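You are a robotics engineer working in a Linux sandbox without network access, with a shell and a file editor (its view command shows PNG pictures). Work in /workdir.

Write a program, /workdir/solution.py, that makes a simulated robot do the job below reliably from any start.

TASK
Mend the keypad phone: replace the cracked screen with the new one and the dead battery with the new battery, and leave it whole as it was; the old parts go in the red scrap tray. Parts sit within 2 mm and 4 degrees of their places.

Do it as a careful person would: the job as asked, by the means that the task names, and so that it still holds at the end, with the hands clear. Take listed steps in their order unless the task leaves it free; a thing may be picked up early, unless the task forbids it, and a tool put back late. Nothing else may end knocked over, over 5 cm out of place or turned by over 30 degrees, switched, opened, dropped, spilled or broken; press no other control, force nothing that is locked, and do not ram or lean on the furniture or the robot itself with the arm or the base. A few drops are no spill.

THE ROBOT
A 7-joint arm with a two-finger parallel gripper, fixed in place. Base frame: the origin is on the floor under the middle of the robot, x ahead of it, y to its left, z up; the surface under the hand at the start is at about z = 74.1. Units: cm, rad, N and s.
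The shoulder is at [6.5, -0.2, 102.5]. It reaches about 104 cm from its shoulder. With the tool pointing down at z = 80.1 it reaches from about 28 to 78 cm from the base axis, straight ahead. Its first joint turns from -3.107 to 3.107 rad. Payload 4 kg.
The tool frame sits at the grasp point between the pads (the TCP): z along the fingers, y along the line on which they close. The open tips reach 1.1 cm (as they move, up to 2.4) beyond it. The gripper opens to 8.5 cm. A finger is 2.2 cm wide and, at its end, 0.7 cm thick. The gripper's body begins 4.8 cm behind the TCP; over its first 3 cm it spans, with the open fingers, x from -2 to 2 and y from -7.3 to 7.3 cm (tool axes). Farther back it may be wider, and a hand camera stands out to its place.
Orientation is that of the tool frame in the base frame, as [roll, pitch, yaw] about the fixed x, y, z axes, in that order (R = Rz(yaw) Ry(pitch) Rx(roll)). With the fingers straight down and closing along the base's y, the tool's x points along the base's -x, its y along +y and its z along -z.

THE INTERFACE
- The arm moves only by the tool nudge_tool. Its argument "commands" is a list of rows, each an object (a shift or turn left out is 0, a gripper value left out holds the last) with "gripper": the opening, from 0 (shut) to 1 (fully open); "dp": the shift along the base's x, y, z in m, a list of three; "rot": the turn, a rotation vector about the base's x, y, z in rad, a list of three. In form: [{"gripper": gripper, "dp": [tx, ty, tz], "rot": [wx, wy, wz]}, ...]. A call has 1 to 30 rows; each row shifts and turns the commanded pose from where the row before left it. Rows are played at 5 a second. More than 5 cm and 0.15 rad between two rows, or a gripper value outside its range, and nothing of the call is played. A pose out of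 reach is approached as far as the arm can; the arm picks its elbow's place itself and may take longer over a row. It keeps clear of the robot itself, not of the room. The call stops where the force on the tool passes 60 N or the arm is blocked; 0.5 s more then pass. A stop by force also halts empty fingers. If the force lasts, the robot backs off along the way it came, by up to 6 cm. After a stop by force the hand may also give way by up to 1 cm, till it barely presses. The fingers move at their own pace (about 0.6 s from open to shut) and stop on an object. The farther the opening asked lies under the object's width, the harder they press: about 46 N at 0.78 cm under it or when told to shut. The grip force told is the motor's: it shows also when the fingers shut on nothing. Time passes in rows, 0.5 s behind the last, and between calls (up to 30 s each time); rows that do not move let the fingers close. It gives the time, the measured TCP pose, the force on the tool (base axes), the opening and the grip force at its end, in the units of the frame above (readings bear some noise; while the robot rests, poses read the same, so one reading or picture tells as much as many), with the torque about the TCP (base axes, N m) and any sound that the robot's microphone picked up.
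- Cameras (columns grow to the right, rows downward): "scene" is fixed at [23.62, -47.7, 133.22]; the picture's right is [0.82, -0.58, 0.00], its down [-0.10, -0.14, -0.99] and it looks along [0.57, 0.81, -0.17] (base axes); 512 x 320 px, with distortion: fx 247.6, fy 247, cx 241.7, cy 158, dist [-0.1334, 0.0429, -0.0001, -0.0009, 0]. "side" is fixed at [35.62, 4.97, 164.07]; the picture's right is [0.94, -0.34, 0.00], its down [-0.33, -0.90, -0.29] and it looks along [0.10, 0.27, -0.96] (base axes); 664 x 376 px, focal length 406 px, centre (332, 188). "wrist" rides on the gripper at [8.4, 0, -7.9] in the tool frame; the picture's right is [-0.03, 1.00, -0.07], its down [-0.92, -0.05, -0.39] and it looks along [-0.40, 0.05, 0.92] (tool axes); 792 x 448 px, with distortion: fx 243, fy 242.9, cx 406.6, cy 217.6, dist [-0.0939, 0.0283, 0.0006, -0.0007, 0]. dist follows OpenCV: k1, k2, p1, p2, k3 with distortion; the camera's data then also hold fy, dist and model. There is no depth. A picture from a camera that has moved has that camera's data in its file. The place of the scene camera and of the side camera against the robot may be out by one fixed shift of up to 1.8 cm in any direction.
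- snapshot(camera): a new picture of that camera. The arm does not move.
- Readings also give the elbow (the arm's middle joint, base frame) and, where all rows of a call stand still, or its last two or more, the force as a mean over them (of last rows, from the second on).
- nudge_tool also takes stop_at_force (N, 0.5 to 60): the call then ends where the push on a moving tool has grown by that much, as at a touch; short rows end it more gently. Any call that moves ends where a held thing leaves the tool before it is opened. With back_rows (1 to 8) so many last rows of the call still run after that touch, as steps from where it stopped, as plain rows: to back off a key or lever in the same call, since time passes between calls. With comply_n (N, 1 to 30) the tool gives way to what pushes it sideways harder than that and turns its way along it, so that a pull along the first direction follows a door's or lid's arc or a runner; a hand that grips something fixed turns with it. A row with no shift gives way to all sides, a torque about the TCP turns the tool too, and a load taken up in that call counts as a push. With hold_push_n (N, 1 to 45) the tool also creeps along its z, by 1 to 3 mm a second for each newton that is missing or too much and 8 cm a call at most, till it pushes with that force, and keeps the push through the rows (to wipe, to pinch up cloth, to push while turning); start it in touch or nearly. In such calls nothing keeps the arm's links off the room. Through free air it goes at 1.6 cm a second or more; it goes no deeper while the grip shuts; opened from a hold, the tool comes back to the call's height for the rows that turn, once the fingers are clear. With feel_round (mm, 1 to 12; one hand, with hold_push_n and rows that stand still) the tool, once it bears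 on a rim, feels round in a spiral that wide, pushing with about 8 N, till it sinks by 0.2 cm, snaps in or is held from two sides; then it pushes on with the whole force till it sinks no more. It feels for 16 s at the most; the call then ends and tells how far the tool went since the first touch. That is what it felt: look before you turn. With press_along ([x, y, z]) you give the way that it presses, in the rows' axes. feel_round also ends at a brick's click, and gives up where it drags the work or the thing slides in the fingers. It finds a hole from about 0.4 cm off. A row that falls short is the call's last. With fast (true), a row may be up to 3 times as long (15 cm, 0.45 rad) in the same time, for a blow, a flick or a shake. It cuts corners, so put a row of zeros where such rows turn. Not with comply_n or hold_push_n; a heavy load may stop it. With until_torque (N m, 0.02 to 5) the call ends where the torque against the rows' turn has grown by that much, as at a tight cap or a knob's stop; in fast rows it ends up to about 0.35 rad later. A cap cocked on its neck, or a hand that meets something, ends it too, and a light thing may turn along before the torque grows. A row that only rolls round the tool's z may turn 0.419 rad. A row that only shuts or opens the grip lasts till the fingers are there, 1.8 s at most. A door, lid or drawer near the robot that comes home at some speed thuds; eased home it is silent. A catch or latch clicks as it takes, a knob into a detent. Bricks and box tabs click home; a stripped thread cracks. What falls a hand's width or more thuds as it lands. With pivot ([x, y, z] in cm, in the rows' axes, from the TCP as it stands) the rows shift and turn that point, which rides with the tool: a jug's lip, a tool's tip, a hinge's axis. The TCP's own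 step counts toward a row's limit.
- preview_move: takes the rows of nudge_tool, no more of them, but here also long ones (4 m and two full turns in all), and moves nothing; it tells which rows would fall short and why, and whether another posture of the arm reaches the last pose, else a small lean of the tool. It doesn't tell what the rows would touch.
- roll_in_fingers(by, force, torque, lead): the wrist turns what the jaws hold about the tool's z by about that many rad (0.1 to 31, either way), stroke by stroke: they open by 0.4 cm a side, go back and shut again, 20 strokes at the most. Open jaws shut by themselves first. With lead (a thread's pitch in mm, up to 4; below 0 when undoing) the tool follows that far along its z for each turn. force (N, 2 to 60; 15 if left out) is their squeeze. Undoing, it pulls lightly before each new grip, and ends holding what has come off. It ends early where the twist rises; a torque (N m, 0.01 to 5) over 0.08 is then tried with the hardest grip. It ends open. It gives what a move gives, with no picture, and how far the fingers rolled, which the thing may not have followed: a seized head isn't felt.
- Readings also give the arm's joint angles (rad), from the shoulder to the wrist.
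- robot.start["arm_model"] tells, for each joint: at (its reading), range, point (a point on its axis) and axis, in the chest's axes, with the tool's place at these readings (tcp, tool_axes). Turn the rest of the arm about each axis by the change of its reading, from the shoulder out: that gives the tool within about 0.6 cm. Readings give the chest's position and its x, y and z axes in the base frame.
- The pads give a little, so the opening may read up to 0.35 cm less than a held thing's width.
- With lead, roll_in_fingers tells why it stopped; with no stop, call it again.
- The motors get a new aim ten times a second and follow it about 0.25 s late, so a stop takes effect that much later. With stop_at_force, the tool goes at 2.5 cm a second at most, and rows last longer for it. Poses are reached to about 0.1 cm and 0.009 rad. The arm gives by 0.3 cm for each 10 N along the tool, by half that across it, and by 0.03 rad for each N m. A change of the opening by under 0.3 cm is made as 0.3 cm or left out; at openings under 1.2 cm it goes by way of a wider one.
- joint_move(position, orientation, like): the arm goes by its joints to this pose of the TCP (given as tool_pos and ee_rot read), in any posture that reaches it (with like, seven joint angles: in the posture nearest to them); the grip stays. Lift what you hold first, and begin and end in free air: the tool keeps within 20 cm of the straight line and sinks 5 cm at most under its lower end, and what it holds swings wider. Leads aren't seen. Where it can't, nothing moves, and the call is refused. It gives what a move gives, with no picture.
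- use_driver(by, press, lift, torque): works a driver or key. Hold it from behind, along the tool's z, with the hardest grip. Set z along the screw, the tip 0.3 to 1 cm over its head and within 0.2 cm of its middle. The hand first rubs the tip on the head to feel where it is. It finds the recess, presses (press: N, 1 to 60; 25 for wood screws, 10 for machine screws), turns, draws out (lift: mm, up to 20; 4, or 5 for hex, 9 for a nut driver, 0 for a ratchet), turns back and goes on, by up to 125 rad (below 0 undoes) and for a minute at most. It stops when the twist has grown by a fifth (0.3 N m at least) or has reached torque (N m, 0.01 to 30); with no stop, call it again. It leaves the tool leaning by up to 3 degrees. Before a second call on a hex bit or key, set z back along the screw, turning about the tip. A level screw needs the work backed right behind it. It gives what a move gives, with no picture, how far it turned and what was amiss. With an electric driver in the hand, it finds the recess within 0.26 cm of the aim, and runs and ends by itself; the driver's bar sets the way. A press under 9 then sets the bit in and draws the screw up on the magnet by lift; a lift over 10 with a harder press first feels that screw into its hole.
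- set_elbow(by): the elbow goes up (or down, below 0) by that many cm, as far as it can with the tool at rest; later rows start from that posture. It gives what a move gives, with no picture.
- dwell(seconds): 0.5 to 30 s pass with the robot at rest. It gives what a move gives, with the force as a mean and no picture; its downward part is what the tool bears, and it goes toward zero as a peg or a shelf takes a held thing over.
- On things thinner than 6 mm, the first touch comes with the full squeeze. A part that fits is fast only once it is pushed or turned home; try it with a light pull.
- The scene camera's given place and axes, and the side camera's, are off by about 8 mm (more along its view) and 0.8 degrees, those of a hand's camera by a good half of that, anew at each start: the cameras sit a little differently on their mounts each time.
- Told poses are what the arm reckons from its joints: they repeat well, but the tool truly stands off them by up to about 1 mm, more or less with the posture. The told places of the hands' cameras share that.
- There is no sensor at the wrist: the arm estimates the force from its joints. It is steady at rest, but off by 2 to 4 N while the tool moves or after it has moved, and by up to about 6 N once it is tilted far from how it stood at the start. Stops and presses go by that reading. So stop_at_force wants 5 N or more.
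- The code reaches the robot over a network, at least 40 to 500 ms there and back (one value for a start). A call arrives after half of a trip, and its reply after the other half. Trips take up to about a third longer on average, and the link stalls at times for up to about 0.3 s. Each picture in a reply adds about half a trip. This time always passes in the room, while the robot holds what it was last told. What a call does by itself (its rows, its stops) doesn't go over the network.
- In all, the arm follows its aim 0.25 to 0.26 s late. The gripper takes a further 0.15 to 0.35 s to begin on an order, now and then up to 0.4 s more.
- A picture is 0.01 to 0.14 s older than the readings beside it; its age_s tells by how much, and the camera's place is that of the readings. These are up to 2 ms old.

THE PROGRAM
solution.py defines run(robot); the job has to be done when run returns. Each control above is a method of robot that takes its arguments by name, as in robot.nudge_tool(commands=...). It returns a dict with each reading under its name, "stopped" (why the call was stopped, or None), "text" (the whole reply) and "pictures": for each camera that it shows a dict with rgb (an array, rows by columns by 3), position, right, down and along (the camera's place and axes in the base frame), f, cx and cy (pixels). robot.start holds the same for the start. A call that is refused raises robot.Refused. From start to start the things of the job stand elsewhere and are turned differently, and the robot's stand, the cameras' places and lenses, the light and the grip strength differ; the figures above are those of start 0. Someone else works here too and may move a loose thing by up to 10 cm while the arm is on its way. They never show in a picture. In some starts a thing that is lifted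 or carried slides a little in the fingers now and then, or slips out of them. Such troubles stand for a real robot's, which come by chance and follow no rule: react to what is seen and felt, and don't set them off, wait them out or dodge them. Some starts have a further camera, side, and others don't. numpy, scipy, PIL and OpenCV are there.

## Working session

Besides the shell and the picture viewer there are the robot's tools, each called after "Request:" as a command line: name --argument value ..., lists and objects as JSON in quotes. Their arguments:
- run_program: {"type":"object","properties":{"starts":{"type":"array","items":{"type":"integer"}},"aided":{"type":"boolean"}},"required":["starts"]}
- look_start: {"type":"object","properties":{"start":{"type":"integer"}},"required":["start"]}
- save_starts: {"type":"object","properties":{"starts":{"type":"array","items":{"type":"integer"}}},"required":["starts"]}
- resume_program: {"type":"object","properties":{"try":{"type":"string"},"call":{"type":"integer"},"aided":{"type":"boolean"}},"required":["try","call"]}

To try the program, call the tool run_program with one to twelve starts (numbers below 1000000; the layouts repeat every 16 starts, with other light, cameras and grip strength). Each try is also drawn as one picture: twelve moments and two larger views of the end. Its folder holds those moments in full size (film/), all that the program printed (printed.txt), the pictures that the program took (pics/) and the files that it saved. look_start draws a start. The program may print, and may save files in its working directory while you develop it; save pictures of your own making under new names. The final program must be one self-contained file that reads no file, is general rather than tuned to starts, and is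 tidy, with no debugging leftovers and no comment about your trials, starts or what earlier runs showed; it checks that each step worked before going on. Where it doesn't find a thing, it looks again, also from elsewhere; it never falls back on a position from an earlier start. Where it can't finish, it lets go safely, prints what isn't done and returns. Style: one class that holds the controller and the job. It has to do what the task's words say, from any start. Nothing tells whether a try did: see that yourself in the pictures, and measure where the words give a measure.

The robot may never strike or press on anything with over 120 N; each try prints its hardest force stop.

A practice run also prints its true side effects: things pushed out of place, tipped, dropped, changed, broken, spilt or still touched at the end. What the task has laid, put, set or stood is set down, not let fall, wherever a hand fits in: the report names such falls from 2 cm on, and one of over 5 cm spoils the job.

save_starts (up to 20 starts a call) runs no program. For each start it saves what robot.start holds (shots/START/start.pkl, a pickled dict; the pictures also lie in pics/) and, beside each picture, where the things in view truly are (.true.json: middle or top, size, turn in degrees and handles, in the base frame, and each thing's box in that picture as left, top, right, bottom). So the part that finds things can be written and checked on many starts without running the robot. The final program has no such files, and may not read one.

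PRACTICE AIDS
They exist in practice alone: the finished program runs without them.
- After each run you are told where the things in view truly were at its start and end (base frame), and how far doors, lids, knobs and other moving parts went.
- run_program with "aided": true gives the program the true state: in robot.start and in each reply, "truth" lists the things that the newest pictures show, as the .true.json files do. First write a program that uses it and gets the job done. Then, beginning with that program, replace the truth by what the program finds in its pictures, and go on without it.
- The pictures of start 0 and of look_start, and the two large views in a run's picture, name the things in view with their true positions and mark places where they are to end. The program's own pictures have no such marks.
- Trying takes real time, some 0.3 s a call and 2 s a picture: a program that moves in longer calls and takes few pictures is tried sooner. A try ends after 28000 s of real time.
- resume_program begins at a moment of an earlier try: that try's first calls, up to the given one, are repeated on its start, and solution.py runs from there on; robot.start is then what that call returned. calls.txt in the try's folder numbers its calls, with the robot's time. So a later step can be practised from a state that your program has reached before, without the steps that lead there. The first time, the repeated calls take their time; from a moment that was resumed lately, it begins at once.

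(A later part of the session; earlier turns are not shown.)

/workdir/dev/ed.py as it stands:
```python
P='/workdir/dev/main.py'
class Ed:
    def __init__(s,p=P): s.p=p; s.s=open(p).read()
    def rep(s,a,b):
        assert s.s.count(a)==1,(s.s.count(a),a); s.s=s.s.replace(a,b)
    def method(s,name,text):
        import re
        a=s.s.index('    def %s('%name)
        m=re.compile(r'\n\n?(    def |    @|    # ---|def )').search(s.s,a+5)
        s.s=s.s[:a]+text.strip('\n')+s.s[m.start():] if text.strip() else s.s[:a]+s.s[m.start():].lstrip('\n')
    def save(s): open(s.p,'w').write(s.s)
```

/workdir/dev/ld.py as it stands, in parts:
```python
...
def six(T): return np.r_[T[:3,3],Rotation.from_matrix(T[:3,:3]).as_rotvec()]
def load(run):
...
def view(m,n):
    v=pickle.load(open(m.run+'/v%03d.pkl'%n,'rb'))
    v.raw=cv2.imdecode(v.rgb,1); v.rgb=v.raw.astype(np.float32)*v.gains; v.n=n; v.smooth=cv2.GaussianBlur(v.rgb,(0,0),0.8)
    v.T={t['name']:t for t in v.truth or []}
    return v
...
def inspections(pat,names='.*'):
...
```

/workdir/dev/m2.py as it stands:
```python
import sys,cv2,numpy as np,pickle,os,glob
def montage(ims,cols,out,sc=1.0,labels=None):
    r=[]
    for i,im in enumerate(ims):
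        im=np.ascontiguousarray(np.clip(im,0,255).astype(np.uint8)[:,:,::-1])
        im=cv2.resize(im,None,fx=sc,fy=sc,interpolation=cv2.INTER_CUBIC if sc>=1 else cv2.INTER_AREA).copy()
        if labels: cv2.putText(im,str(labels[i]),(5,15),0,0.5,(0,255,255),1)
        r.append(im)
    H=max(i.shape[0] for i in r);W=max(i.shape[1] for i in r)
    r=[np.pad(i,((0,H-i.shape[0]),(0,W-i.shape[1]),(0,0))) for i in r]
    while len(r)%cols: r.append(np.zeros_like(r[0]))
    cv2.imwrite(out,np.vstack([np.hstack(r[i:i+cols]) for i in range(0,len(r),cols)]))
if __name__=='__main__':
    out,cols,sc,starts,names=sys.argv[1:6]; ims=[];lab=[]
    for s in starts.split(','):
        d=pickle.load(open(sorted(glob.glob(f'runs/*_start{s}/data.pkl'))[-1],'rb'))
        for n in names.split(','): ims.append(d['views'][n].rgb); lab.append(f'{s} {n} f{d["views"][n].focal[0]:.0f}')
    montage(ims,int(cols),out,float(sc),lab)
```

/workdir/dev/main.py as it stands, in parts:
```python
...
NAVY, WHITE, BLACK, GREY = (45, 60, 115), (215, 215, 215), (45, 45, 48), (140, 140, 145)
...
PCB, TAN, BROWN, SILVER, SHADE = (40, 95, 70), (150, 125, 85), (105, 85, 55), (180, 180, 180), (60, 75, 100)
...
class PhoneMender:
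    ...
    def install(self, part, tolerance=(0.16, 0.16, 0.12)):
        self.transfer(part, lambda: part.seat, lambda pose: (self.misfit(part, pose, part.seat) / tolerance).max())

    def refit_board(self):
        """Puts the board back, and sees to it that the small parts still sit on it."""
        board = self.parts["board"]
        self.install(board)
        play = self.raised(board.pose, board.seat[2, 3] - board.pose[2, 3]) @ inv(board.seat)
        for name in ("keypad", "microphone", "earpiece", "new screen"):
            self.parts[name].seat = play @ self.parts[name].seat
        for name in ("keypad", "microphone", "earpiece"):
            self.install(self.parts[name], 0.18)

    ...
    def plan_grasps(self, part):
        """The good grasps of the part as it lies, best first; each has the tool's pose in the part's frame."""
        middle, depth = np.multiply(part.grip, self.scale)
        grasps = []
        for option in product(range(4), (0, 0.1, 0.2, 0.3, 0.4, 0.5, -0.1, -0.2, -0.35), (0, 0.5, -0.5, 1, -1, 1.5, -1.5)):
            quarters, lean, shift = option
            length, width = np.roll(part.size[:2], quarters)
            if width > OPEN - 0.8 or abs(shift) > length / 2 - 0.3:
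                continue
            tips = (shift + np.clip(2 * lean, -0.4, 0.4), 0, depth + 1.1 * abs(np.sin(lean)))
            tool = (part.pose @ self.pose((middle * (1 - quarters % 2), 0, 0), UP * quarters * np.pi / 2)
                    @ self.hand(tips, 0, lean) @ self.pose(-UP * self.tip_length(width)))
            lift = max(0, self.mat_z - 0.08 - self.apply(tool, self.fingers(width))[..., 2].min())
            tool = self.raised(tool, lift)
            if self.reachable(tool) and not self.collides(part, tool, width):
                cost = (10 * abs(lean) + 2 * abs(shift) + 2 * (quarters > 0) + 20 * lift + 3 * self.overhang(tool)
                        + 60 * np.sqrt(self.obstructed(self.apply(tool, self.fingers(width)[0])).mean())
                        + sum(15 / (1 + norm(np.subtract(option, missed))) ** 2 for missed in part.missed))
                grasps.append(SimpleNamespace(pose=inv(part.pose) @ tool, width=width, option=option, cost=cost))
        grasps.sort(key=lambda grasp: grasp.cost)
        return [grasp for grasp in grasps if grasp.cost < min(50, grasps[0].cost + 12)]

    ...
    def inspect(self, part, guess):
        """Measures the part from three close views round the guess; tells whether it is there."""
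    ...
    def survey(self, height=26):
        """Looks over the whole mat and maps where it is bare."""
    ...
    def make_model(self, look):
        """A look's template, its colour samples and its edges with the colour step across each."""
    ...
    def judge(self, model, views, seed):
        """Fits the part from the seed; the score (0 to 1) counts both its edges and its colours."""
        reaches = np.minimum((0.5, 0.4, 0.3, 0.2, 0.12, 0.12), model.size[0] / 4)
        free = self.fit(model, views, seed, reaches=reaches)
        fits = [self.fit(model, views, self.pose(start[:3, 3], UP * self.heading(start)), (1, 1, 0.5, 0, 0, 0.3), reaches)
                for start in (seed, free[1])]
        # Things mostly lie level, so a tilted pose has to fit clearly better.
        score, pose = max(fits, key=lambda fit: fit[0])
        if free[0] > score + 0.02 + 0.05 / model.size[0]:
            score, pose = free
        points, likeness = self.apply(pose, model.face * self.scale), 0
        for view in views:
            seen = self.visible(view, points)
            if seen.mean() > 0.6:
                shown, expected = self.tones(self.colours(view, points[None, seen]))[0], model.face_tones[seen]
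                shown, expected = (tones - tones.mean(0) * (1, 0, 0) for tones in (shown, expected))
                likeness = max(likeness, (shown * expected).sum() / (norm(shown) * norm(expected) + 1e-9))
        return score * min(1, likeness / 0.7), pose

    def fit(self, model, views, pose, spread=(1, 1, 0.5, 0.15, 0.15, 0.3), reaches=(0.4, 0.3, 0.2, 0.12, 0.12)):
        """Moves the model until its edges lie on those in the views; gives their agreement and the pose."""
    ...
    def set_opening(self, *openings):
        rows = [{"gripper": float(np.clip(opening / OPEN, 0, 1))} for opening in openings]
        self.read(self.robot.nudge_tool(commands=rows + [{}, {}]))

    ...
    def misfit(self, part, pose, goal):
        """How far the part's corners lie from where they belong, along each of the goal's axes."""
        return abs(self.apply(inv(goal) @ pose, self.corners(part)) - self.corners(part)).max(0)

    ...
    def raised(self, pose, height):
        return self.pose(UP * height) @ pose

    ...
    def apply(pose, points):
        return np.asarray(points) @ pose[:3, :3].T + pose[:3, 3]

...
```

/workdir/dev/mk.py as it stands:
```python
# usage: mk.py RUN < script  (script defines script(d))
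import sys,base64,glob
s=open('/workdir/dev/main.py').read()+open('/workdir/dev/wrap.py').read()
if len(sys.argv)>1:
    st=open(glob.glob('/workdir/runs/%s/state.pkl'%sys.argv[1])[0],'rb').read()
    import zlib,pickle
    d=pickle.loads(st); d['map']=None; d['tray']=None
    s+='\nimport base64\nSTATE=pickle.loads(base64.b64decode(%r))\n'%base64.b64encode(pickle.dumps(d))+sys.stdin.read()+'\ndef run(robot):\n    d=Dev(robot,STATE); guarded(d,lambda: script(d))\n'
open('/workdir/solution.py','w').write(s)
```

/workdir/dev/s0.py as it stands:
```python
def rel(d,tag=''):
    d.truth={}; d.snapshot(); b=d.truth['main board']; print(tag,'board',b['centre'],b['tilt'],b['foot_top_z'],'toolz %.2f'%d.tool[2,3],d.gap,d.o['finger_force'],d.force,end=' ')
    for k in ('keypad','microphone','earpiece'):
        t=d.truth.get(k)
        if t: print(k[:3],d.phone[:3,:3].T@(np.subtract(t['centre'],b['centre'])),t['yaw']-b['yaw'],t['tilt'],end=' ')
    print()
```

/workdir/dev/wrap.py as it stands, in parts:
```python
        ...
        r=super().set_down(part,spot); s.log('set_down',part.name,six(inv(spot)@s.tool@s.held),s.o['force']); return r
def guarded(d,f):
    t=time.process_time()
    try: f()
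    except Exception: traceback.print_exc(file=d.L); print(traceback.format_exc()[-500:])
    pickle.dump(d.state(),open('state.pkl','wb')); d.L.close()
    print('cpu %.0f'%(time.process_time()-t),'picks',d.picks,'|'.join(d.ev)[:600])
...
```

View /workdir/tmp/a.png

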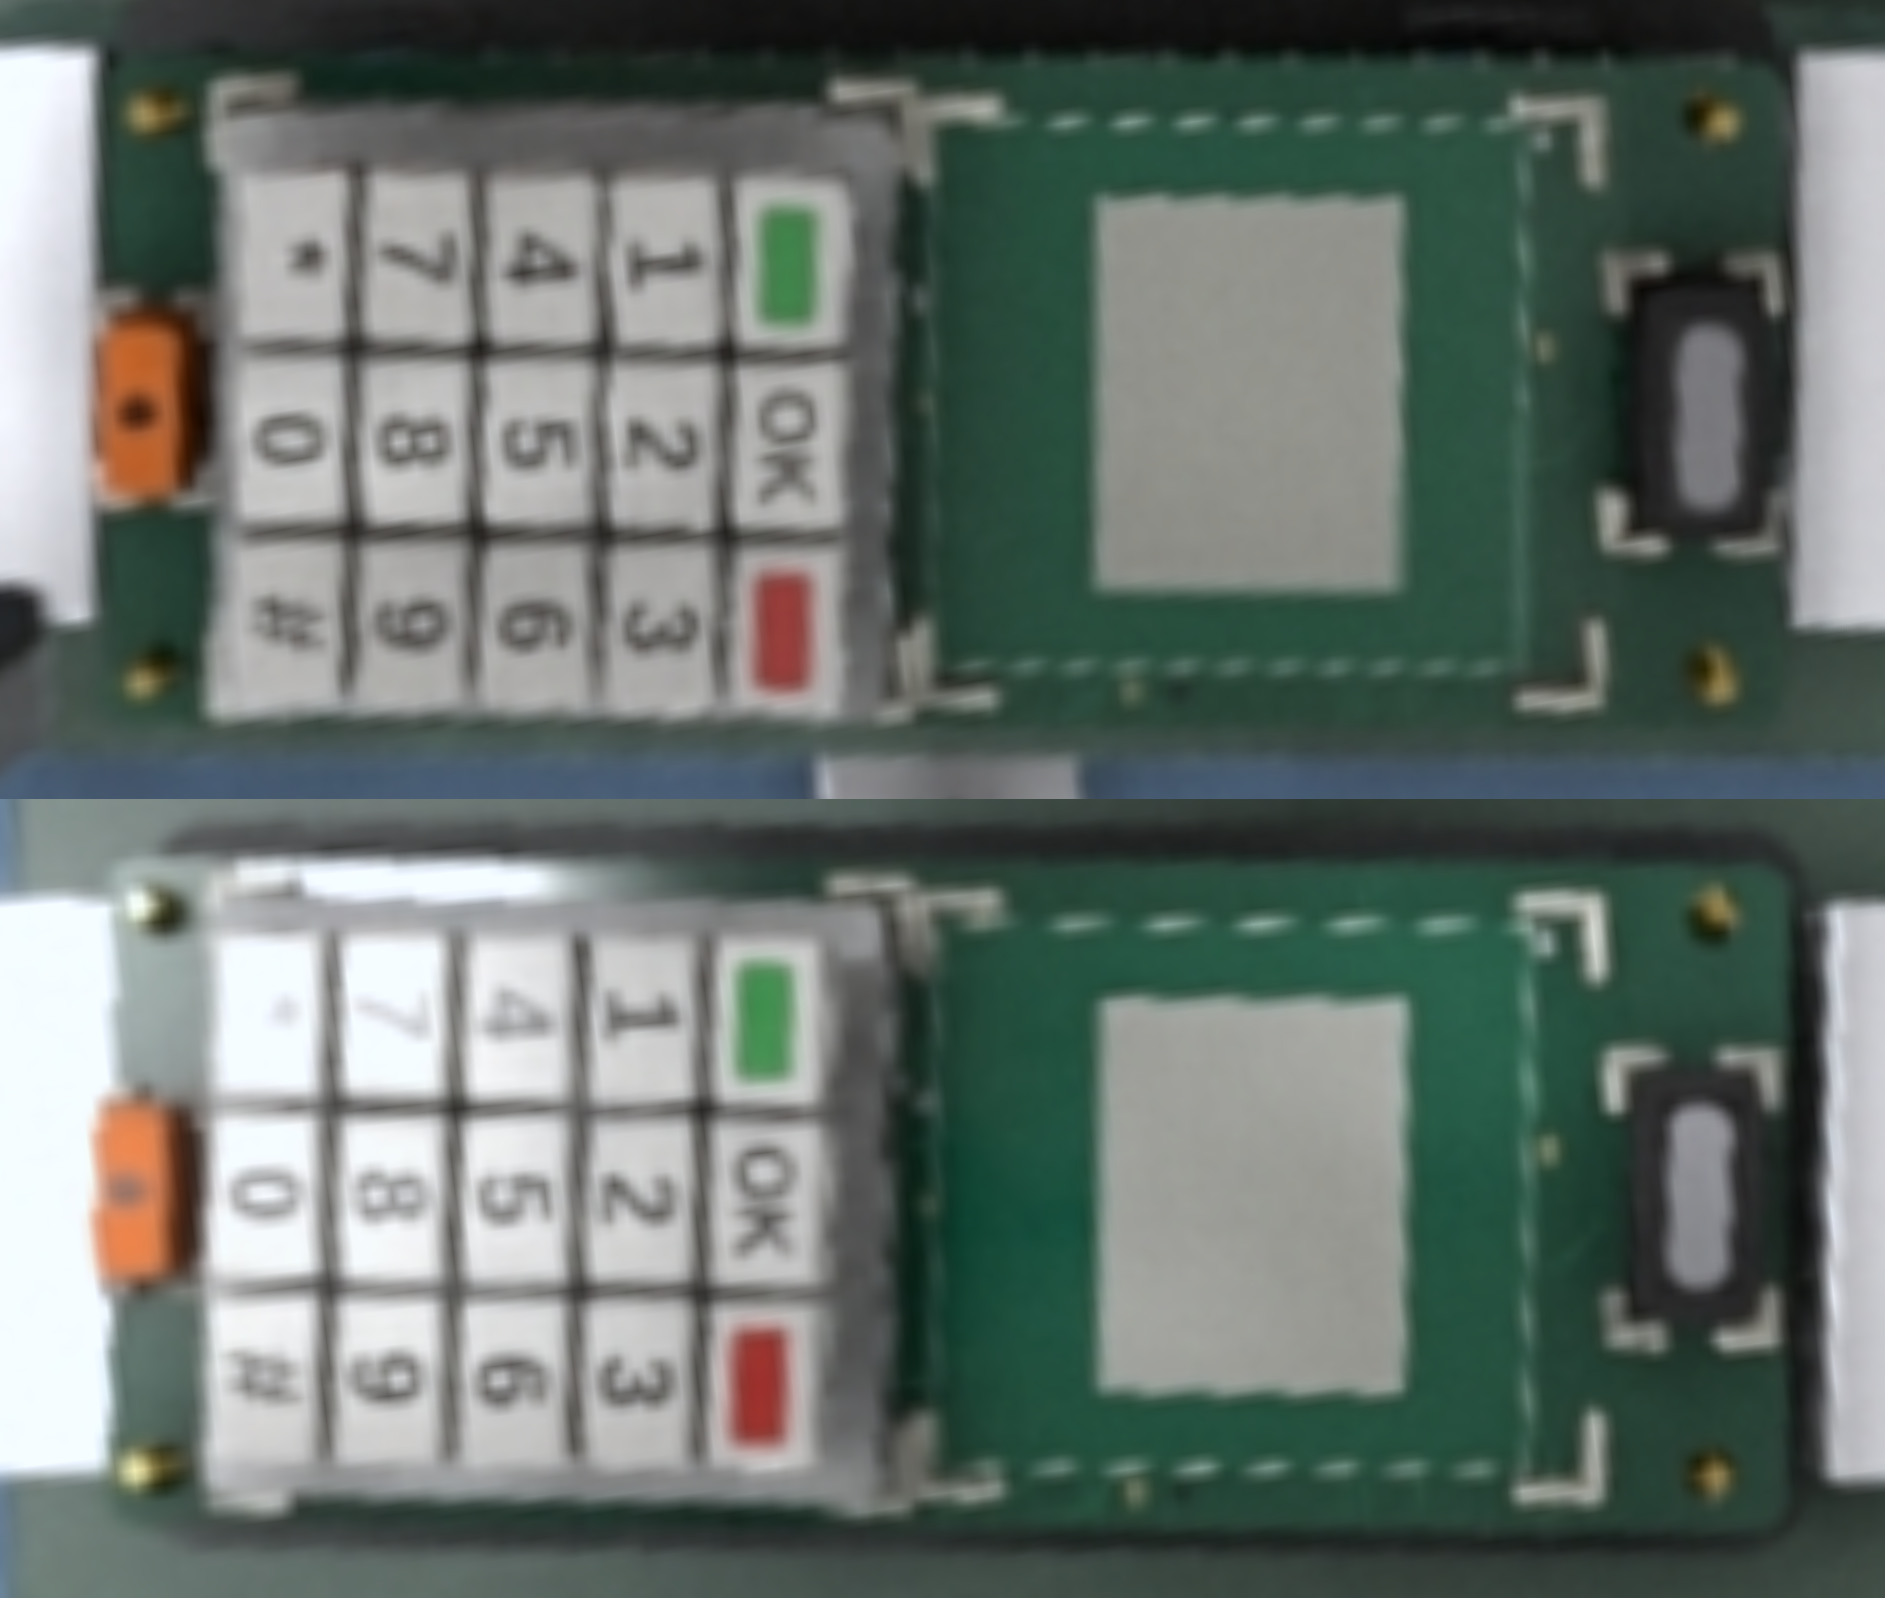

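```bash
cd /workdir/dev; cat > t.py <<'E'
from ld import *
m=load('015_start54'); ims=[]
for n in (39,41):
    v=view(m,n); ims.append(cv2.resize(v.raw[20:420,150:650],None,fx=1.9,fy=1.9,interpolation=cv2.INTER_CUBIC))
for k,t in v.T.items():
    if 'centre' in t: print(k,m.apply(inv(m.phone),t['centre']),t['yaw'],t['tilt'])
cv2.imwrite('/workdir/tmp/a.png',np.hstack(ims)[...,::-1])
E
python t.py
```

```text
new battery [-12.713 -28.681  -2.902] -86.0 0
new screen [ -7.865 -22.279  -2.102] -86.0 0
main board [ 0.894 -6.335 -2.502] -48.0 14
keypad [-1.027 -7.564 -2.302] -53.0 14
earpiece [ 10.429 -15.769  -3.102] 92.0 0
microphone [-4.802 -7.116 -2.302] -31.0 14
front cover [ -3.915 -12.098  -2.402] -59.0 0
cracked screen [-4.377 14.074 -2.702] -25.0 0
dead battery [-0.696 -0.043  0.498] -48.0 0
spares rest [ -7.769 -25.602  -2.802] -34.0 0
red scrap tray [-5.567 16.634 -2.002] -25.0 0
leaflet [27.469 -5.428  9.798] -35.0 0
parts rest [10.033 18.974 -2.802] -48.0 0
```

View /workdir/tmp/a.png

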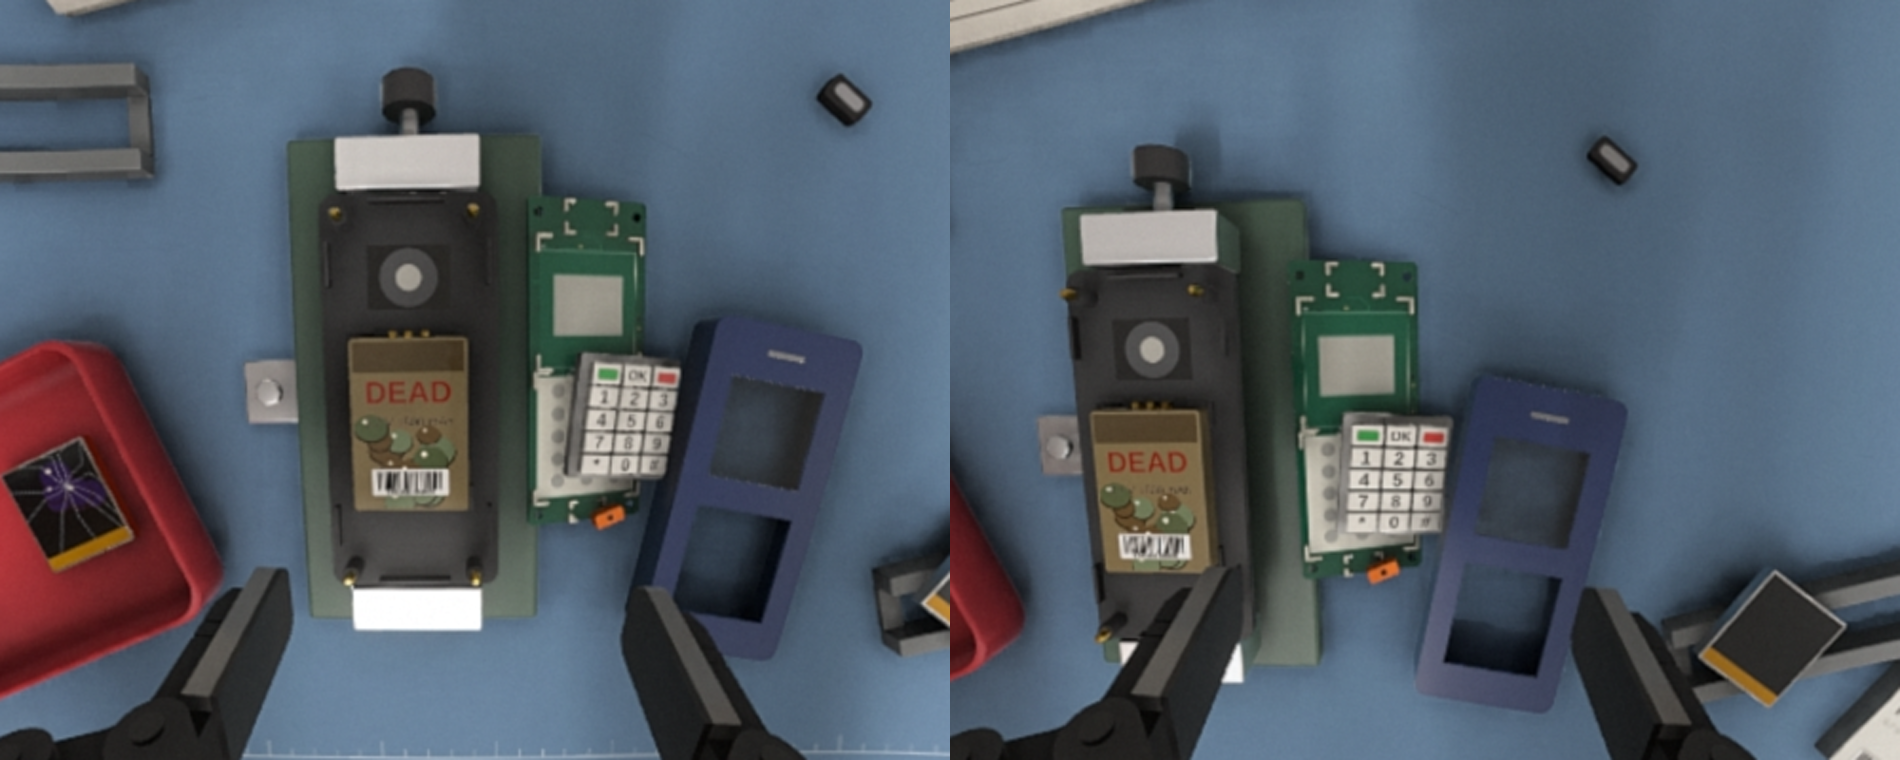

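```bash
cd /workdir/dev; cat > t.py <<'E'
from ld import *
from main import *
def br(x0,L,W,arm,ends=(-1,1),t=0.15,p=0.11,h=0.3):
    out=[]
    for e,s in product(ends,(-1,1)):
        x,y=L/2+p,W/2+p
        out+=[(x0+e*(x+t/2-arm/2),s*y,arm,t,h,WHITE),(x0+e*x,s*(y+t/2-arm/2),t,arm,h,WHITE)]
    return out
base=[(0, 0, 11.95, 4.78, 0.16, PCB), (2.19, 0, 2.21, 2.82, 0.16, SILVER)]
looks={'A':base+br(2.26,4.58,3.98,0.62,(1,))+br(5.33,0.9,1.8,0.42)+[(-2.7,0,4.68,4.18,None,SILVER)],
 'B':base+br(2.26,4.58,3.98,0.62)+br(5.33,0.9,1.8,0.42)+br(-2.7,4.68,4.18,0.62)+[(-2.7,0,4.68,4.18,None,SILVER)]}
res={k:[] for k in looks}
for run,m,part,ns,pose,where in inspections('01[356]*','board'):
    if run=='016_start65' and ns[0]>35: continue
    vs=[view(m,n) for n in ns]; s0,p0=m.judge(part.model,vs,pose)
    for k,l in looks.items():
        s,p=m.judge(m.make_model(l),vs,pose@m.pose((0.15,-0.15,0.1),(0,0,0.02))); res[k].append([where=='seat',s0,s,*six(inv(p0)@p)])
for k,r in res.items():
    r=np.array(r)
    for w in (0,1):
        q=r[r[:,0]==w][:,1:]; print(k,w,len(q),'\n mean',q.mean(0),'\n sd',q.std(0),'\n min',q.min(0),'\n max',q.max(0))
E
time python t.py
```

```text
A 0 52 
 mean [ 0.848  0.824 -0.008  0.004 -0.004  0.     0.    -0.001] 
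 sd [0.015 0.02  0.01  0.014 0.009 0.    0.    0.004] 
 min [ 0.826  0.777 -0.041 -0.026 -0.03   0.     0.    -0.01 ] 
 max [0.876 0.857 0.008 0.036 0.027 0.    0.    0.008]
A 1 47 
 mean [ 0.831  0.813 -0.011  0.001  0.    -0.    -0.    -0.   ] 
 sd [0.02  0.025 0.01  0.017 0.015 0.    0.001 0.003] 
 min [ 0.788  0.767 -0.04  -0.046 -0.048 -0.001 -0.01  -0.008] 
 max [0.865 0.87  0.012 0.037 0.04  0.    0.    0.01 ]
B 0 52 
 mean [ 0.848  0.806 -0.004  0.002  0.004  0.     0.    -0.   ] 
 sd [0.015 0.02  0.01  0.014 0.007 0.    0.    0.003] 
 min [ 0.826  0.753 -0.041 -0.031 -0.015  0.     0.    -0.006] 
 max [0.876 0.843 0.009 0.031 0.024 0.    0.    0.007]
B 1 47 
 mean [ 0.831  0.798 -0.007  0.001  0.005 -0.    -0.    -0.   ] 
 sd [0.02  0.022 0.009 0.016 0.012 0.    0.    0.003] 
 min [ 0.788  0.76  -0.04  -0.04  -0.029 -0.    -0.003 -0.009] 
 max [0.865 0.845 0.015 0.043 0.034 0.    0.    0.008]
real	1m2.093s
user	0m59.580s
sys	0m0.433s
```

```bash
cd /workdir/dev; python - <<'E'
from ed import Ed
e=Ed()
a=e.s.index('BOARD = ['); b=e.s.index('\n# Per part')
e.s=e.s[:a]+'''BRACKETS = [(x + end * ((length - along) / 2 + 0.185), side * ((width - across) / 2 + 0.185), along, across, 0.3, WHITE)
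            for x, length, width, arm in ((2.26, 4.58, 3.98, 0.62), (5.33, 0.9, 1.8, 0.42), (-2.7, 4.68, 4.18, 0.62))
            for end, side, (along, across) in product((-1, 1), (-1, 1), ((arm, 0.15), (0.15, arm)))]
BOARD = [(0, 0, 11.95, 4.78, 0.16, PCB), (2.19, 0, 2.21, 2.82, 0.16, SILVER), *BRACKETS, (-2.7, 0, 4.68, 4.18, None, SILVER)]
'''+e.s[b:]
e.save()
E
cat held.py; cat > t.py <<'E'
from ld import *
for run,ns,g in (('015_start54',(39,40,41),(0,-5,2)),('016_start65',(38,39,40),(7.7,-25,-1.7)),('016_start65',(67,68,69),(0,0,0.84)),('016_start65',(72,73,74),(0,0,0.84)),('016_start65',(87,88,89),(0,0,0.84))):
    m=load(run); vs=[view(m,n) for n in ns]; m.look_closely=lambda p:vs
    for name,off in (('board',(0,0,0)),('keypad',(-2.7,0,.16)),('microphone',(-5.5,0,.16)),('earpiece',(5.3,0,.16))):
        p=m.parts[name]; r=m.inspect(p,m.phone@m.pose(np.add(g,off))); t=[v.T[k] for v in vs for k in v.T if name in k][0]
        print(run,name,r,six(inv(m.phone)@p.pose),'%.2f'%m.judge(p.model,vs,p.pose)[0],m.apply(p.pose,main.UP*p.size[2]/2)-t['centre'],t['yaw'],t['tilt'])
E
time python t.py
```

```text
from ld import *
import re
TN={'cover':'front cover','board':'main board'}
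def pairs(pat):
    for r in sorted(glob.glob('/workdir/runs/'+pat)):
        if not glob.glob(r+'/state.pkl'): continue
        m=load(r.split('/')[-1]); g=None
        for l in open(r+'/log.txt'):
            a=re.search(r'gripped (.*) view (\d+)',l); b=re.search(r' held (.*?) view (\d+)',l)
            if a: g=int(a[2])
            if b: yield r[-6:],m,m.parts[b[1]],view(m,g),view(m,int(b[2]))
def truth(m,part,v):
    t=v.T.get(TN.get(part.name,part.name))
    return (m.apply(inv(v.tool@v.held),t['centre']),t['tilt']) if t else (np.full(3,np.nan),-1)
if __name__=='__main__':
  np.set_printoptions(precision=2,sign=' ',floatmode='fixed')
  for r,m,part,v0,v1 in pairs('013*'):
    o=[]
    for v in (v0,v1):
        e=v.tool@v0.held; sc,p=m.fit(part.model,[v],e,(0.3,0.03,0.1,0,0.05,0)); o.append((sc,six(inv(e)@p)[[0,2,4]]))
    t0,t1=truth(m,part,v0),truth(m,part,v1)
    print(r[-2:],'%-14s'%part.name,'%.2f'%o[0][0],o[0][1],'%.2f'%o[1][0],o[1][1],'diff',o[1][1]-o[0][1],'true',t1[0]-t0[0],t1[1])
015_start54 board True [ 0.872 -6.237 -2.82   0.253 -0.     0.006] 0.77 [-0.069  0.044 -0.242] -48.0 14
015_start54 keypad True [-1.063 -7.501 -2.828  0.23  -0.061 -0.089] 0.83 [-0.047 -0.025 -0.31 ] -53.0 14
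015_start54 microphone True [-4.79  -7.093 -2.689  0.     0.     0.375] 0.95 [-0.006  0.025 -0.151] -31.0 14
015_start54 earpiece True [ 10.455 -15.718  -3.417   0.      0.     -0.693] 0.94 [-0.015  0.055 -0.118] 92.0 0
016_start65 board True [  7.818 -25.035  -1.681   0.      0.     -0.004] 0.80 [-0.015  0.012 -0.129] -49.0 0
016_start65 keypad True [  5.288 -24.489  -1.434   0.      0.     -0.061] 0.91 [ 0.025 -0.049 -0.338] -52.0 3
016_start65 microphone True [  2.436 -24.822  -1.441   0.      0.      0.439] 0.91 [ 0.003 -0.083 -0.13 ] -29.0 12
016_start65 earpiece True [ 13.116 -25.082  -1.548   0.      0.      0.005] 0.88 [-0.006 -0.023 -0.177] -49.0 0
016_start65 board True [-0.004  0.021  0.795  0.     0.     0.006] 0.80 [-0.037 -0.041 -0.253] -48.0 0
016_start65 keypad True [-2.647  0.35   1.058  0.     0.    -0.015] 0.86 [ 0.062 -0.039 -0.345] -50.0 3
016_start65 microphone True [-5.542  0.185  0.942  0.     0.     0.333] 0.76 [-0.003 -0.075 -0.247] -25.0 12
016_start65 earpiece True [5.341 0.032 0.944 0.    0.    0.008] 0.86 [ 0.069 -0.002 -0.185] -49.0 0
016_start65 board True [-0.011  0.03   0.791  0.     0.    -0.003] 0.80 [ 0.052 -0.039 -0.257] -49.0 0
016_start65 keypad True [-2.665  0.295  1.024  0.     0.    -0.014] 0.87 [-0.015 -0.092 -0.38 ] -50.0 3
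016_start65 microphone True [-5.58   0.065  1.038  0.     0.     0.073] 0.75 [-0.053 -0.09  -0.15 ] -32.0 22
016_start65 earpiece True [5.304 0.016 0.941 0.    0.    0.009] 0.83 [ 0.052 -0.039 -0.187] -49.0 0
016_start65 board True [-0.034 -0.003  0.823  0.     0.     0.006] 0.79 [ 0.057  0.021 -0.225] -48.0 0
016_start65 keypad True [-2.673  0.156  1.063  0.     0.    -0.003] 0.84 [ 0.07  -0.002 -0.341] -49.0 2
016_start65 microphone True [-5.369  0.021  1.111  0.005 -0.628  0.223] 0.88 [ 0.042  0.011 -0.123] -32.0 35
016_start65 earpiece True [5.266 0.045 0.99  0.    0.    0.06 ] 0.80 [ 0.004 -0.042 -0.138] -48.0 0
real	0m52.772s
user	0m51.590s
sys	0m0.148s
```

```bash
cd /workdir/dev; cat > t.py <<'E'
from ld import *
np.set_printoptions(precision=2,sign=' ',floatmode='fixed')
res={}
for run,m,part,ns,pose,where in inspections('01[356]*','board|microphone|earpiece|keypad'):
    vs=[view(m,n) for n in ns]
    if part.name=='board': bv=vs,pose; continue
    b=m.parts['board']
    if bv: bp=m.judge(b.model,*bv)[1]; bv=None
    seat=m.raised(bp,b.seat[2,3]-bp[2,3])@inv(b.seat)@part.seat
    re_=np.minimum((0.5, 0.4, 0.3, 0.2, 0.12, 0.12), part.model.size[0] / 4)
    s1,p1=m.fit(part.model,vs,seat,(1,1,.5,0,0,.3),re_); s2,p2=m.fit(part.model,vs,p1,(1,1,.5,.5,.5,.3),re_)
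    t=[v.T[k] for v in vs for k in v.T if part.name in k][0]
    r=np.r_[s1,six(inv(seat)@p1)[[0,1,2,5]],s2-s1,six(inv(seat)@p2),m.misfit(part,p2,seat)]
    if t['tilt']>0: print(run,part.name,t['tilt'],r)
    else: res.setdefault(part.name,[]).append(r)
for k,q in res.items():
    q=np.array(q); print(k,len(q),'\n mean',q.mean(0),'\n sd  ',q.std(0),'\n min ',q.min(0),'\n max ',q.max(0))
E
time python t.py
```

```text
Traceback (most recent call last):
  File "/workdir/dev/t.py", line 12, in <module>
    t=[v.T[k] for v in vs for k in v.T if part.name in k][0]
      ~~~~~~~~~~~~~~~~~~~~~~~~~~~~~~~~~~~~~~~~~~~~~~~~~~~^^^
IndexError: list index out of range

real	0m8.173s
user	0m7.704s
sys	0m0.224s
```

```bash
cd /workdir/dev; sed -i "s/if part.name in k\]\[0\]/if part.name in k]; t=t[0] if t else {'tilt':0}/" t.py; time python t.py
```

```text
016_start65 keypad 2 [ 0.90  0.05  0.18  0.07 -0.01  0.02  0.06  0.21  0.06  0.04 -0.00 -0.02  0.09  0.25  0.15]
016_start65 microphone 35 [ 0.86 -0.11  0.02 -0.00  0.09  0.08  0.19  0.12  0.12  0.12 -0.71  0.25  0.43  0.20  0.33]
016_start65 microphone 35 [ 0.85 -0.07  0.11 -0.00  0.11  0.08  0.22  0.22  0.11  0.16 -0.70  0.25  0.46  0.30  0.34]
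microphone 21 
 mean [ 0.93 -0.02  0.00  0.01 -0.01  0.02 -0.10 -0.00  0.04 -0.01  0.18  0.00  0.18  0.02  0.16] 
 sd   [ 0.02  0.02  0.02  0.03  0.03  0.01  0.15  0.01  0.04  0.04  0.31  0.02  0.11  0.01  0.07] 
 min  [ 0.87 -0.07 -0.05 -0.05 -0.06 -0.00 -0.32 -0.03 -0.04 -0.12 -0.29 -0.06  0.01  0.01  0.05] 
 max  [ 0.96  0.01  0.06  0.05  0.05  0.05  0.14  0.03  0.12  0.04  0.72  0.03  0.41  0.04  0.33]
earpiece 22 
 mean [ 0.85 -0.02 -0.00 -0.01  0.00  0.01  0.06  0.00  0.02  0.02 -0.23  0.00  0.08  0.03  0.18] 
 sd   [ 0.02  0.02  0.02  0.03  0.01  0.05  0.04  0.02  0.03  0.07  0.09  0.01  0.05  0.02  0.07] 
 min  [ 0.80 -0.08 -0.04 -0.06 -0.01 -0.15 -0.02 -0.04 -0.04 -0.08 -0.47 -0.02  0.02  0.01  0.08] 
 max  [ 0.92  0.01  0.03  0.07  0.01  0.05  0.17  0.05  0.08  0.25 -0.06  0.02  0.25  0.11  0.42]
keypad 21 
 mean [ 0.93  0.01  0.00 -0.01  0.00  0.00  0.02  0.00 -0.01  0.00 -0.00  0.00  0.03  0.04  0.04] 
 sd   [ 0.01  0.02  0.04  0.03  0.01  0.00  0.02  0.04  0.03  0.01  0.00  0.01  0.02  0.02  0.02] 
 min  [ 0.91 -0.01 -0.07 -0.08 -0.02 -0.00 -0.01 -0.06 -0.08 -0.02 -0.01 -0.02  0.00  0.01  0.01] 
 max  [ 0.95  0.06  0.08  0.04  0.02  0.00  0.06  0.08  0.04  0.01  0.00  0.01  0.09  0.08  0.10]
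real	0m15.964s
user	0m15.568s
sys	0m0.219s
```

```bash
cd /workdir/dev; python - <<'E'
from ed import Ed
e=Ed()
e.rep('abs(shift) > length / 2 - 0.3:','abs(shift) > max(0, length / 2 - 0.3):')
e.rep('''        # Things mostly lie level, so a tilted pose has to fit clearly better.
        score, pose = max(fits, key=lambda fit: fit[0])
        if free[0] > score + 0.02 + 0.05 / model.size[0]:
''','''        # Things mostly lie level, so a tilted pose has to fit clearly better; tiny parts don't show their tilt.
        score, pose = max(fits, key=lambda fit: fit[0])
        if free[0] > score + 0.03 and model.size[0] > 2:
''')
e.rep('self.install(self.parts[name], 0.18)','self.install(self.parts[name], 0.14)')
e.save()
e=Ed('/workdir/dev/wrap.py')
e.rep('''def guarded(d,f):''','''def place(d,**k):
    for n,p in k.items(): d.parts[n.replace('_',' ')].pose=d.phone@d.pose(p[:3],(0,0,p[3] if len(p)>3 else 0))
def guarded(d,f):''')
e.save()
E
cat > s1.py <<'E'
def script(d):
    place(d,cover=(2,-25.04,-3.42),board=(7.7,-25,-1.7)); d.survey(); d.refit_board()
E
cat s1.py | python mk.py 016_start65
```

```text
(no output)
```

Request:
resume_program --try "016_start65" --call 326 --aided true

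```text
start 65: the program ran to its end; ended at 770 s after 201 calls; force stops 0; side effects: none; picture: runs/020_start65/film.png
truly, at the start (base frame, cm): new battery middle [61.7, 34.1, 75.1], turned -27.0 degrees; new screen middle [55.0, 37.4, 75.0], turned -25.0 degrees; keypad middle [51.6, 47.4, 79.0], turned -49.0 degrees; front cover middle [53.6, 49.2, 78.4], turned -49.0 degrees; cracked screen middle [55.3, 50.6, 78.8], turned -49.0 degrees; scrap tray top [38.7, 58.0, 74.5], turned -78.0 degrees; spares rest middle [59.1, 30.5, 74.7], turned -52.0 degrees
truly, at the end (base frame, cm): new battery middle [53.0, 48.7, 77.9], turned -48.0 degrees; new screen middle [55.0, 37.4, 75.0], turned -25.0 degrees; main board middle [53.7, 49.2, 78.6], turned -49.0 degrees; keypad middle [51.4, 47.9, 79.1], turned -51.0 degrees; earpiece middle [57.6, 52.7, 78.8], turned -48.0 degrees; microphone middle [49.4, 45.8, 78.9], turned -27.0 degrees; front cover middle [71.7, 31.7, 75.0], turned -49.0 degrees; cracked screen middle [39.4, 55.3, 74.8], turned 12.0 degrees; dead battery middle [38.2, 60.8, 74.9], turned 12.0 degrees; scrap tray top [38.7, 58.0, 74.5], turned -79.0 degrees; red scrap tray middle [38.7, 58.0, 75.4], turned -79.0 degrees; spares rest middle [59.1, 30.5, 74.7], turned -52.0 degrees; parts rest middle [51.7, 71.3, 74.6], turned -24.0 degrees; leaflet middle [76.1, 70.5, 86.7], turned -55.0 degrees
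stall(self.parts[name], 0.14)
    ~~~~~~~~~~~~^^^^^^^^^^^^^^^^^^^^^^^^
  File "solution.py", line 122, in install
    self.transfer(part, lambda: part.seat, lambda pose: (self.misfit(part, pose, part.seat) / tolerance).max())
    ~~~~~~~~~~~~~^^^^^^^^^^^^^^^^^^^^^^^^^^^^^^^^^^^^^^^^^^^^^^^^^^^^^^^^^^^^^^^^^^^^^^^^^^^^^^^^^^^^^^^^^^^^^^
  File "solution.py", line 162, in transfer
    raise RuntimeError(f"the {part.name} doesn't get to its place")
RuntimeError: the keypad doesn't get to its place

cpu 14 picks 8 pick failed keypad|pick failed keypad|pick failed keypad|pick failed keypad|pick failed keypad|pick failed keypad|pick failed keypad
```

```bash
cd /workdir/runs; cut -c1-200 020_start65/log.txt
```

```text
  21  509 inspect board True views [4, 5, 6] first 0.82 best 0.82 out [  7.809 -25.052  -2.551   0.      0.     -0.003] h 1.71 moved [ 0.11 -0.05 -0.01] true [-0.01 -0.01 -0.16] 0
  21  509 grasp board (0, 0.3, 0) cost 3.0 [ 1.95  0.    1.7  -0.   -0.3  -0.  ]
  34  528 pick board True view 7 gap-w -0.01 ff 77.9 lag 0.03 [0.6, 0.0, 1.2]
  34  528 carry board to [0.   0.   0.84 0.   0.   0.  ]
  39  537 held board view 8 first 0.73 [-0.02 -0.01  0.    0.    0.03  0.  ] best 0.73 [-0.02 -0.01  0.    0.    0.03  0.  ]
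  46  547   peck [ 0.03 -0.01  0.02 -0.   -0.    0.  ] [-0.1, -0.2, 2.6]
  46  547 insert board
  60  563 inspect board True views [9, 10, 11] first 0.79 best 0.79 seat [-0.065 -0.001 -0.058  0.     0.    -0.   ] h 4.20 moved [-0.1   0.01 -0.07] true [ 0.03  0.   -0.27] 0
  60  563 inspect keypad True views [9, 10, 11] first 0.28 best 0.89 seat [ 0.102  0.573  0.026  0.053 -0.014 -0.063] h 4.44 moved [0.1  0.57 0.03] true [-0.04 -0.05 -0.38] 3
  60  563 grasp keypad (0, 0, 0) cost 0.0 [-0.    0.    2.36 -0.    0.   -0.  ]
  68  583 stopped in row 5: the held thing left the tool; the commanded pose is now the measured one [-1.3, -0.4, 1.4] [-2.49  0.4   4.3 ] [0.998, 1.068, 0.572, 0.929, -0.576, 1.258, 0.15] 3.48
  68  583 pick keypad False view 12 gap-w -0.69 ff 0.1 lag 0.92 [-1.3, -0.4, 1.4]
  68  583 EVENT pick failed keypad
  82  603 inspect keypad True views [13, 14, 15] first 0.92 best 0.92 seat [ 0.185  0.512  0.032  0.     0.    -0.044] h 4.45 moved [ 0.09 -0.05  0.01] true [ 0.06 -0.02 -0.37] 3
  82  603 grasp keypad (0, 0, 1.5) cost 5.4 [1.5  0.   2.36 0.   0.   0.  ]
  89  615 pick keypad False view 16 gap-w 0.87 ff 0.0 lag 0.96 [-1.2, 0.6, 0.4]
  89  615 EVENT pick failed keypad
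 100  630 inspect keypad True views [17, 18, 19] first 0.93 best 0.93 seat [ 0.206  0.51   0.054  0.     0.    -0.044] h 4.47 moved [ 0.02 -0.    0.02] true [ 0.08 -0.01 -0.35] 3
 100  630 grasp keypad (0, 0, -1.5) cost 6.3 [-1.5   0.    2.36 -0.    0.   -0.  ]
 107  640 pick keypad False view 20 gap-w 0.87 ff 0.1 lag 0.90 [-0.2, -0.1, 1.0]
 107  640 EVENT pick failed keypad
 118  654 inspect keypad True views [21, 22, 23] first 0.92 best 0.92 seat [ 0.192  0.509  0.024  0.     0.    -0.044] h 4.44 moved [-0.01 -0.   -0.03] true [ 0.07 -0.02 -0.38] 3
 118  654 grasp keypad (0, 0, 0.5) cost 13.1 [ 0.5  -0.    2.36  0.    0.   -0.  ]
 125  665 pick keypad False view 24 gap-w 0.87 ff 0.0 lag 0.91 [0.0, 0.3, 1.2]
 125  665 EVENT pick failed keypad
 136  678 inspect keypad True views [25, 26, 27] first 0.92 best 0.92 seat [ 0.196  0.519  0.035  0.     0.    -0.044] h 4.45 moved [0.   0.01 0.01] true [ 0.06 -0.01 -0.37] 3
 136  678 grasp keypad (0, 0, -1) cost 16.0 [-1.   -0.    2.36  0.    0.   -0.  ]
 143  689 pick keypad False view 28 gap-w 0.87 ff 0.0 lag 0.95 [-0.3, 0.0, 0.4]
 143  689 EVENT pick failed keypad
 154  704 inspect keypad True views [29, 30, 31] first 0.93 best 0.93 seat [ 0.192  0.494  0.056  0.     0.    -0.043] h 4.47 moved [-0.   -0.02  0.02] true [ 0.08 -0.03 -0.35] 3
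 166  721 grasp keypad (3, 0, 0) cost 6.3 [ 0.    0.    2.28 -0.   -0.   -1.57]
 172  732 pick keypad False view 36 gap-w 0.85 ff 0.0 lag 0.93 [0.5, 0.0, 1.0]
 172  732 EVENT pick failed keypad
 183  747 inspect keypad True views [37, 38, 39] first 0.93 best 0.93 seat [ 0.193  0.504  0.08   0.     0.    -0.044] h 4.50 moved [0.   0.01 0.02] true [ 0.07 -0.03 -0.33] 3
 183  747 grasp keypad (0, 0, 1) cost 22.8 [ 1.    0.    2.36  0.    0.   -0.  ]
 190  757 pick keypad False view 40 gap-w 0.87 ff 0.1 lag 0.89 [0.3, 0.6, 0.3]
 190  757 EVENT pick failed keypad
 201  769 inspect keypad True views [41, 42, 43] first 0.93 best 0.93 seat [ 0.187  0.508  0.049  0.     0.    -0.044] h 4.47 moved [-0.01  0.   -0.03] true [ 0.06 -0.03 -0.36] 3
Traceback (most recent call last):
  File "solution.py", line 1050, in guarded
    try: f()
         ~^^
  File "solution.py", line 1063, in <lambda>
    d=Dev(robot,STATE); guarded(d,lambda: script(d))
                                          ~~~~~~^^^
  File "solution.py", line 1060, in script
    place(d,cover=(2,-25.04,-3.42),board=(7.7,-25,-1.7)); d.survey(); d.refit_board()
                                                                      ~~~~~~~~~~~~~^^
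  File "solution.py", line 132, in refit_board
    self.install(self.parts[name], 0.14)
    ~~~~~~~~~~~~^^^^^^^^^^^^^^^^^^^^^^^^
  File "solution.py", line 122, in install
    self.transfer(part, lambda: part.seat, lambda pose: (self.misfit(part, pose, part.seat) / tolerance).max())
    ~~~~~~~~~~~~~^^^^^^^^^^^^^^^^^^^^^^^^^^^^^^^^^^^^^^^^^^^^^^^^^^^^^^^^^^^^^^^^^^^^^^^^^^^^^^^^^^^^^^^^^^^^^^
  File "solution.py", line 162, in transfer
    raise RuntimeError(f"the {part.name} doesn't get to its place")
RuntimeError: the keypad doesn't get to its place
```

```bash
cd /workdir/dev; cat > s1.py <<'E'
def script(d):
    rel(d)
    for w in (4.6,4.25,3.9,3.55):
        d.set_opening(w); rel(d,w)
E
cat s0.py s1.py | python mk.py 016_start65
```

```text
(no output)
```

Request:
resume_program --try "020_start65" --call 393 --aided true

```text
start 65: the program ran to its end; ended at 597 s after 15 calls; force stops 0; side effects: mend keypad is still touched; picture: runs/021_start65/film.png
truly, at the start (base frame, cm): new battery middle [61.7, 34.1, 75.1], turned -27.0 degrees; new screen middle [55.0, 37.4, 75.0], turned -25.0 degrees; keypad middle [51.6, 47.4, 79.0], turned -49.0 degrees; front cover middle [53.6, 49.2, 78.4], turned -49.0 degrees; cracked screen middle [55.3, 50.6, 78.8], turned -49.0 degrees; scrap tray top [38.7, 58.0, 74.5], turned -78.0 degrees; spares rest middle [59.1, 30.5, 74.7], turned -52.0 degrees
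truly, at the end (base frame, cm): new battery middle [53.0, 48.7, 77.9], turned -48.0 degrees; new screen middle [55.0, 37.4, 75.0], turned -25.0 degrees; main board middle [53.7, 49.2, 78.6], turned -49.0 degrees; keypad middle [51.5, 47.9, 79.3], turned -52.0 degrees; earpiece middle [57.6, 52.7, 78.8], turned -49.0 degrees; microphone middle [49.5, 45.8, 78.9], turned -27.0 degrees; front cover middle [71.7, 31.7, 75.0], turned -49.0 degrees; cracked screen middle [39.4, 55.3, 74.8], turned 12.0 degrees; dead battery middle [38.2, 60.8, 74.9], turned 12.0 degrees; scrap tray top [38.7, 58.0, 74.5], turned -79.0 degrees; red scrap tray middle [38.7, 58.0, 75.4], turned -79.0 degrees; spares rest middle [59.1, 30.5, 74.7], turned -52.0 degrees; parts rest middle [51.7, 71.3, 74.6], turned -24.0 degrees; leaflet middle [76.1, 70.5, 86.7], turned -55.0 degrees
 board [53.6, 49.1, 78.6] 0 [78.4, 78.7] toolz 80.88 5.0 0.0 [-0.2, 0.2, 1.0] key [-2.44  0.55  0.5 ] -3.0 3 mic [-5.33  0.3   0.3 ] 21.0 13 ear [ 5.32 -0.01  0.2 ] 0.0 0 
4.6 board [53.6, 49.1, 78.6] 0 [78.4, 78.7] toolz 80.88 4.6 0.1 [-0.2, 0.1, 0.9] key [-2.44  0.55  0.5 ] -3.0 3 mic [-5.33  0.3   0.3 ] 21.0 13 ear [ 5.32 -0.01  0.2 ] 0.0 0 
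4.25 board [53.6, 49.1, 78.6] 0 [78.4, 78.7] toolz 80.88 4.32 0.0 [-0.3, 0.2, 0.9] key [-2.44  0.55  0.5 ] -3.0 3 mic [-5.33  0.3   0.3 ] 21.0 13 ear [ 5.32 -0.01  0.2 ] 0.0 0 
3.9 board [53.7, 49.2, 78.5] 0 [78.4, 78.7] toolz 81.21 4.04 9.7 [-0.7, -1.0, 4.8] key [-2.59  0.54  0.7 ] -4.0 0 mic [-5.4   0.22  0.4 ] 20.0 12 ear [5.24 0.05 0.2 ] 0.0 0 
3.55 board [53.7, 49.2, 78.6] 0 [78.4, 78.7] toolz 81.68 3.64 10.4 [-1.3, -2.8, 10.8] key [-2.51  0.48  0.7 ] -3.0 0 mic [-5.4   0.22  0.3 ] 22.0 11 ear [5.24 0.05 0.2 ] 0.0 0 
cpu 0 picks 0
```

```bash
cd /workdir/runs; head -3 020_start65/calls.txt; grep -n "^39[0-6] \|^6[5-9] " 020_start65/calls.txt
```

```text
1 2.1 s nudge_tool
2 10.4 s joint_move
3 12.8 s nudge_tool
65:65 101.4 s nudge_tool
66:66 102.6 s nudge_tool
67:67 103.8 s nudge_tool
68:68 105.7 s nudge_tool
69:69 107.7 s nudge_tool
390:390 575.8 s nudge_tool
391:391 576.2 s snapshot
392:392 577.6 s nudge_tool
393:393 579.8 s nudge_tool
394:394 582.6 s nudge_tool
395:395 584.5 s nudge_tool
396:396 586.5 s nudge_tool
```

```bash
cd /workdir/dev; cat > t.py <<'E'
from ld import *
m=load('021_start65'); ims=[]
for n in (0,2,3,4):
    v=view(m,n); ims.append(cv2.resize(v.raw[220:440,270:540],None,fx=3.3,fy=3.3,interpolation=cv2.INTER_CUBIC)); print(v.T['keypad'],six(inv(m.phone)@v.tool))
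cv2.imwrite('/workdir/tmp/a.png',np.vstack([np.hstack(ims[:2]),np.hstack(ims[2:])])[...,::-1])
E
python t.py
```

```text
{'name': 'keypad', 'centre': [51.4, 47.9, 79.1], 'size': [4.2, 4.7, 0.9], 'yaw': -52.0, 'tilt': 3, 'foot_top_z': [78.5, 79.7]} [-2.66   0.413  3.408 -3.088  0.093 -0.024]
{'name': 'keypad', 'centre': [51.4, 47.9, 79.1], 'size': [4.2, 4.7, 0.9], 'yaw': -52.0, 'tilt': 3, 'foot_top_z': [78.5, 79.7]} [-2.66   0.413  3.408 -3.088  0.093 -0.024]
{'name': 'keypad', 'centre': [51.4, 47.9, 79.2], 'size': [4.2, 4.7, 0.9], 'yaw': -52.0, 'tilt': 0, 'foot_top_z': [78.5, 79.8]} [-2.608  0.381  3.738 -3.088  0.093 -0.027]
{'name': 'keypad', 'centre': [51.5, 47.9, 79.3], 'size': [4.2, 4.7, 0.9], 'yaw': -52.0, 'tilt': 0, 'foot_top_z': [78.5, 80.0]} [-2.562  0.327  4.208 -3.086  0.094 -0.027]
```

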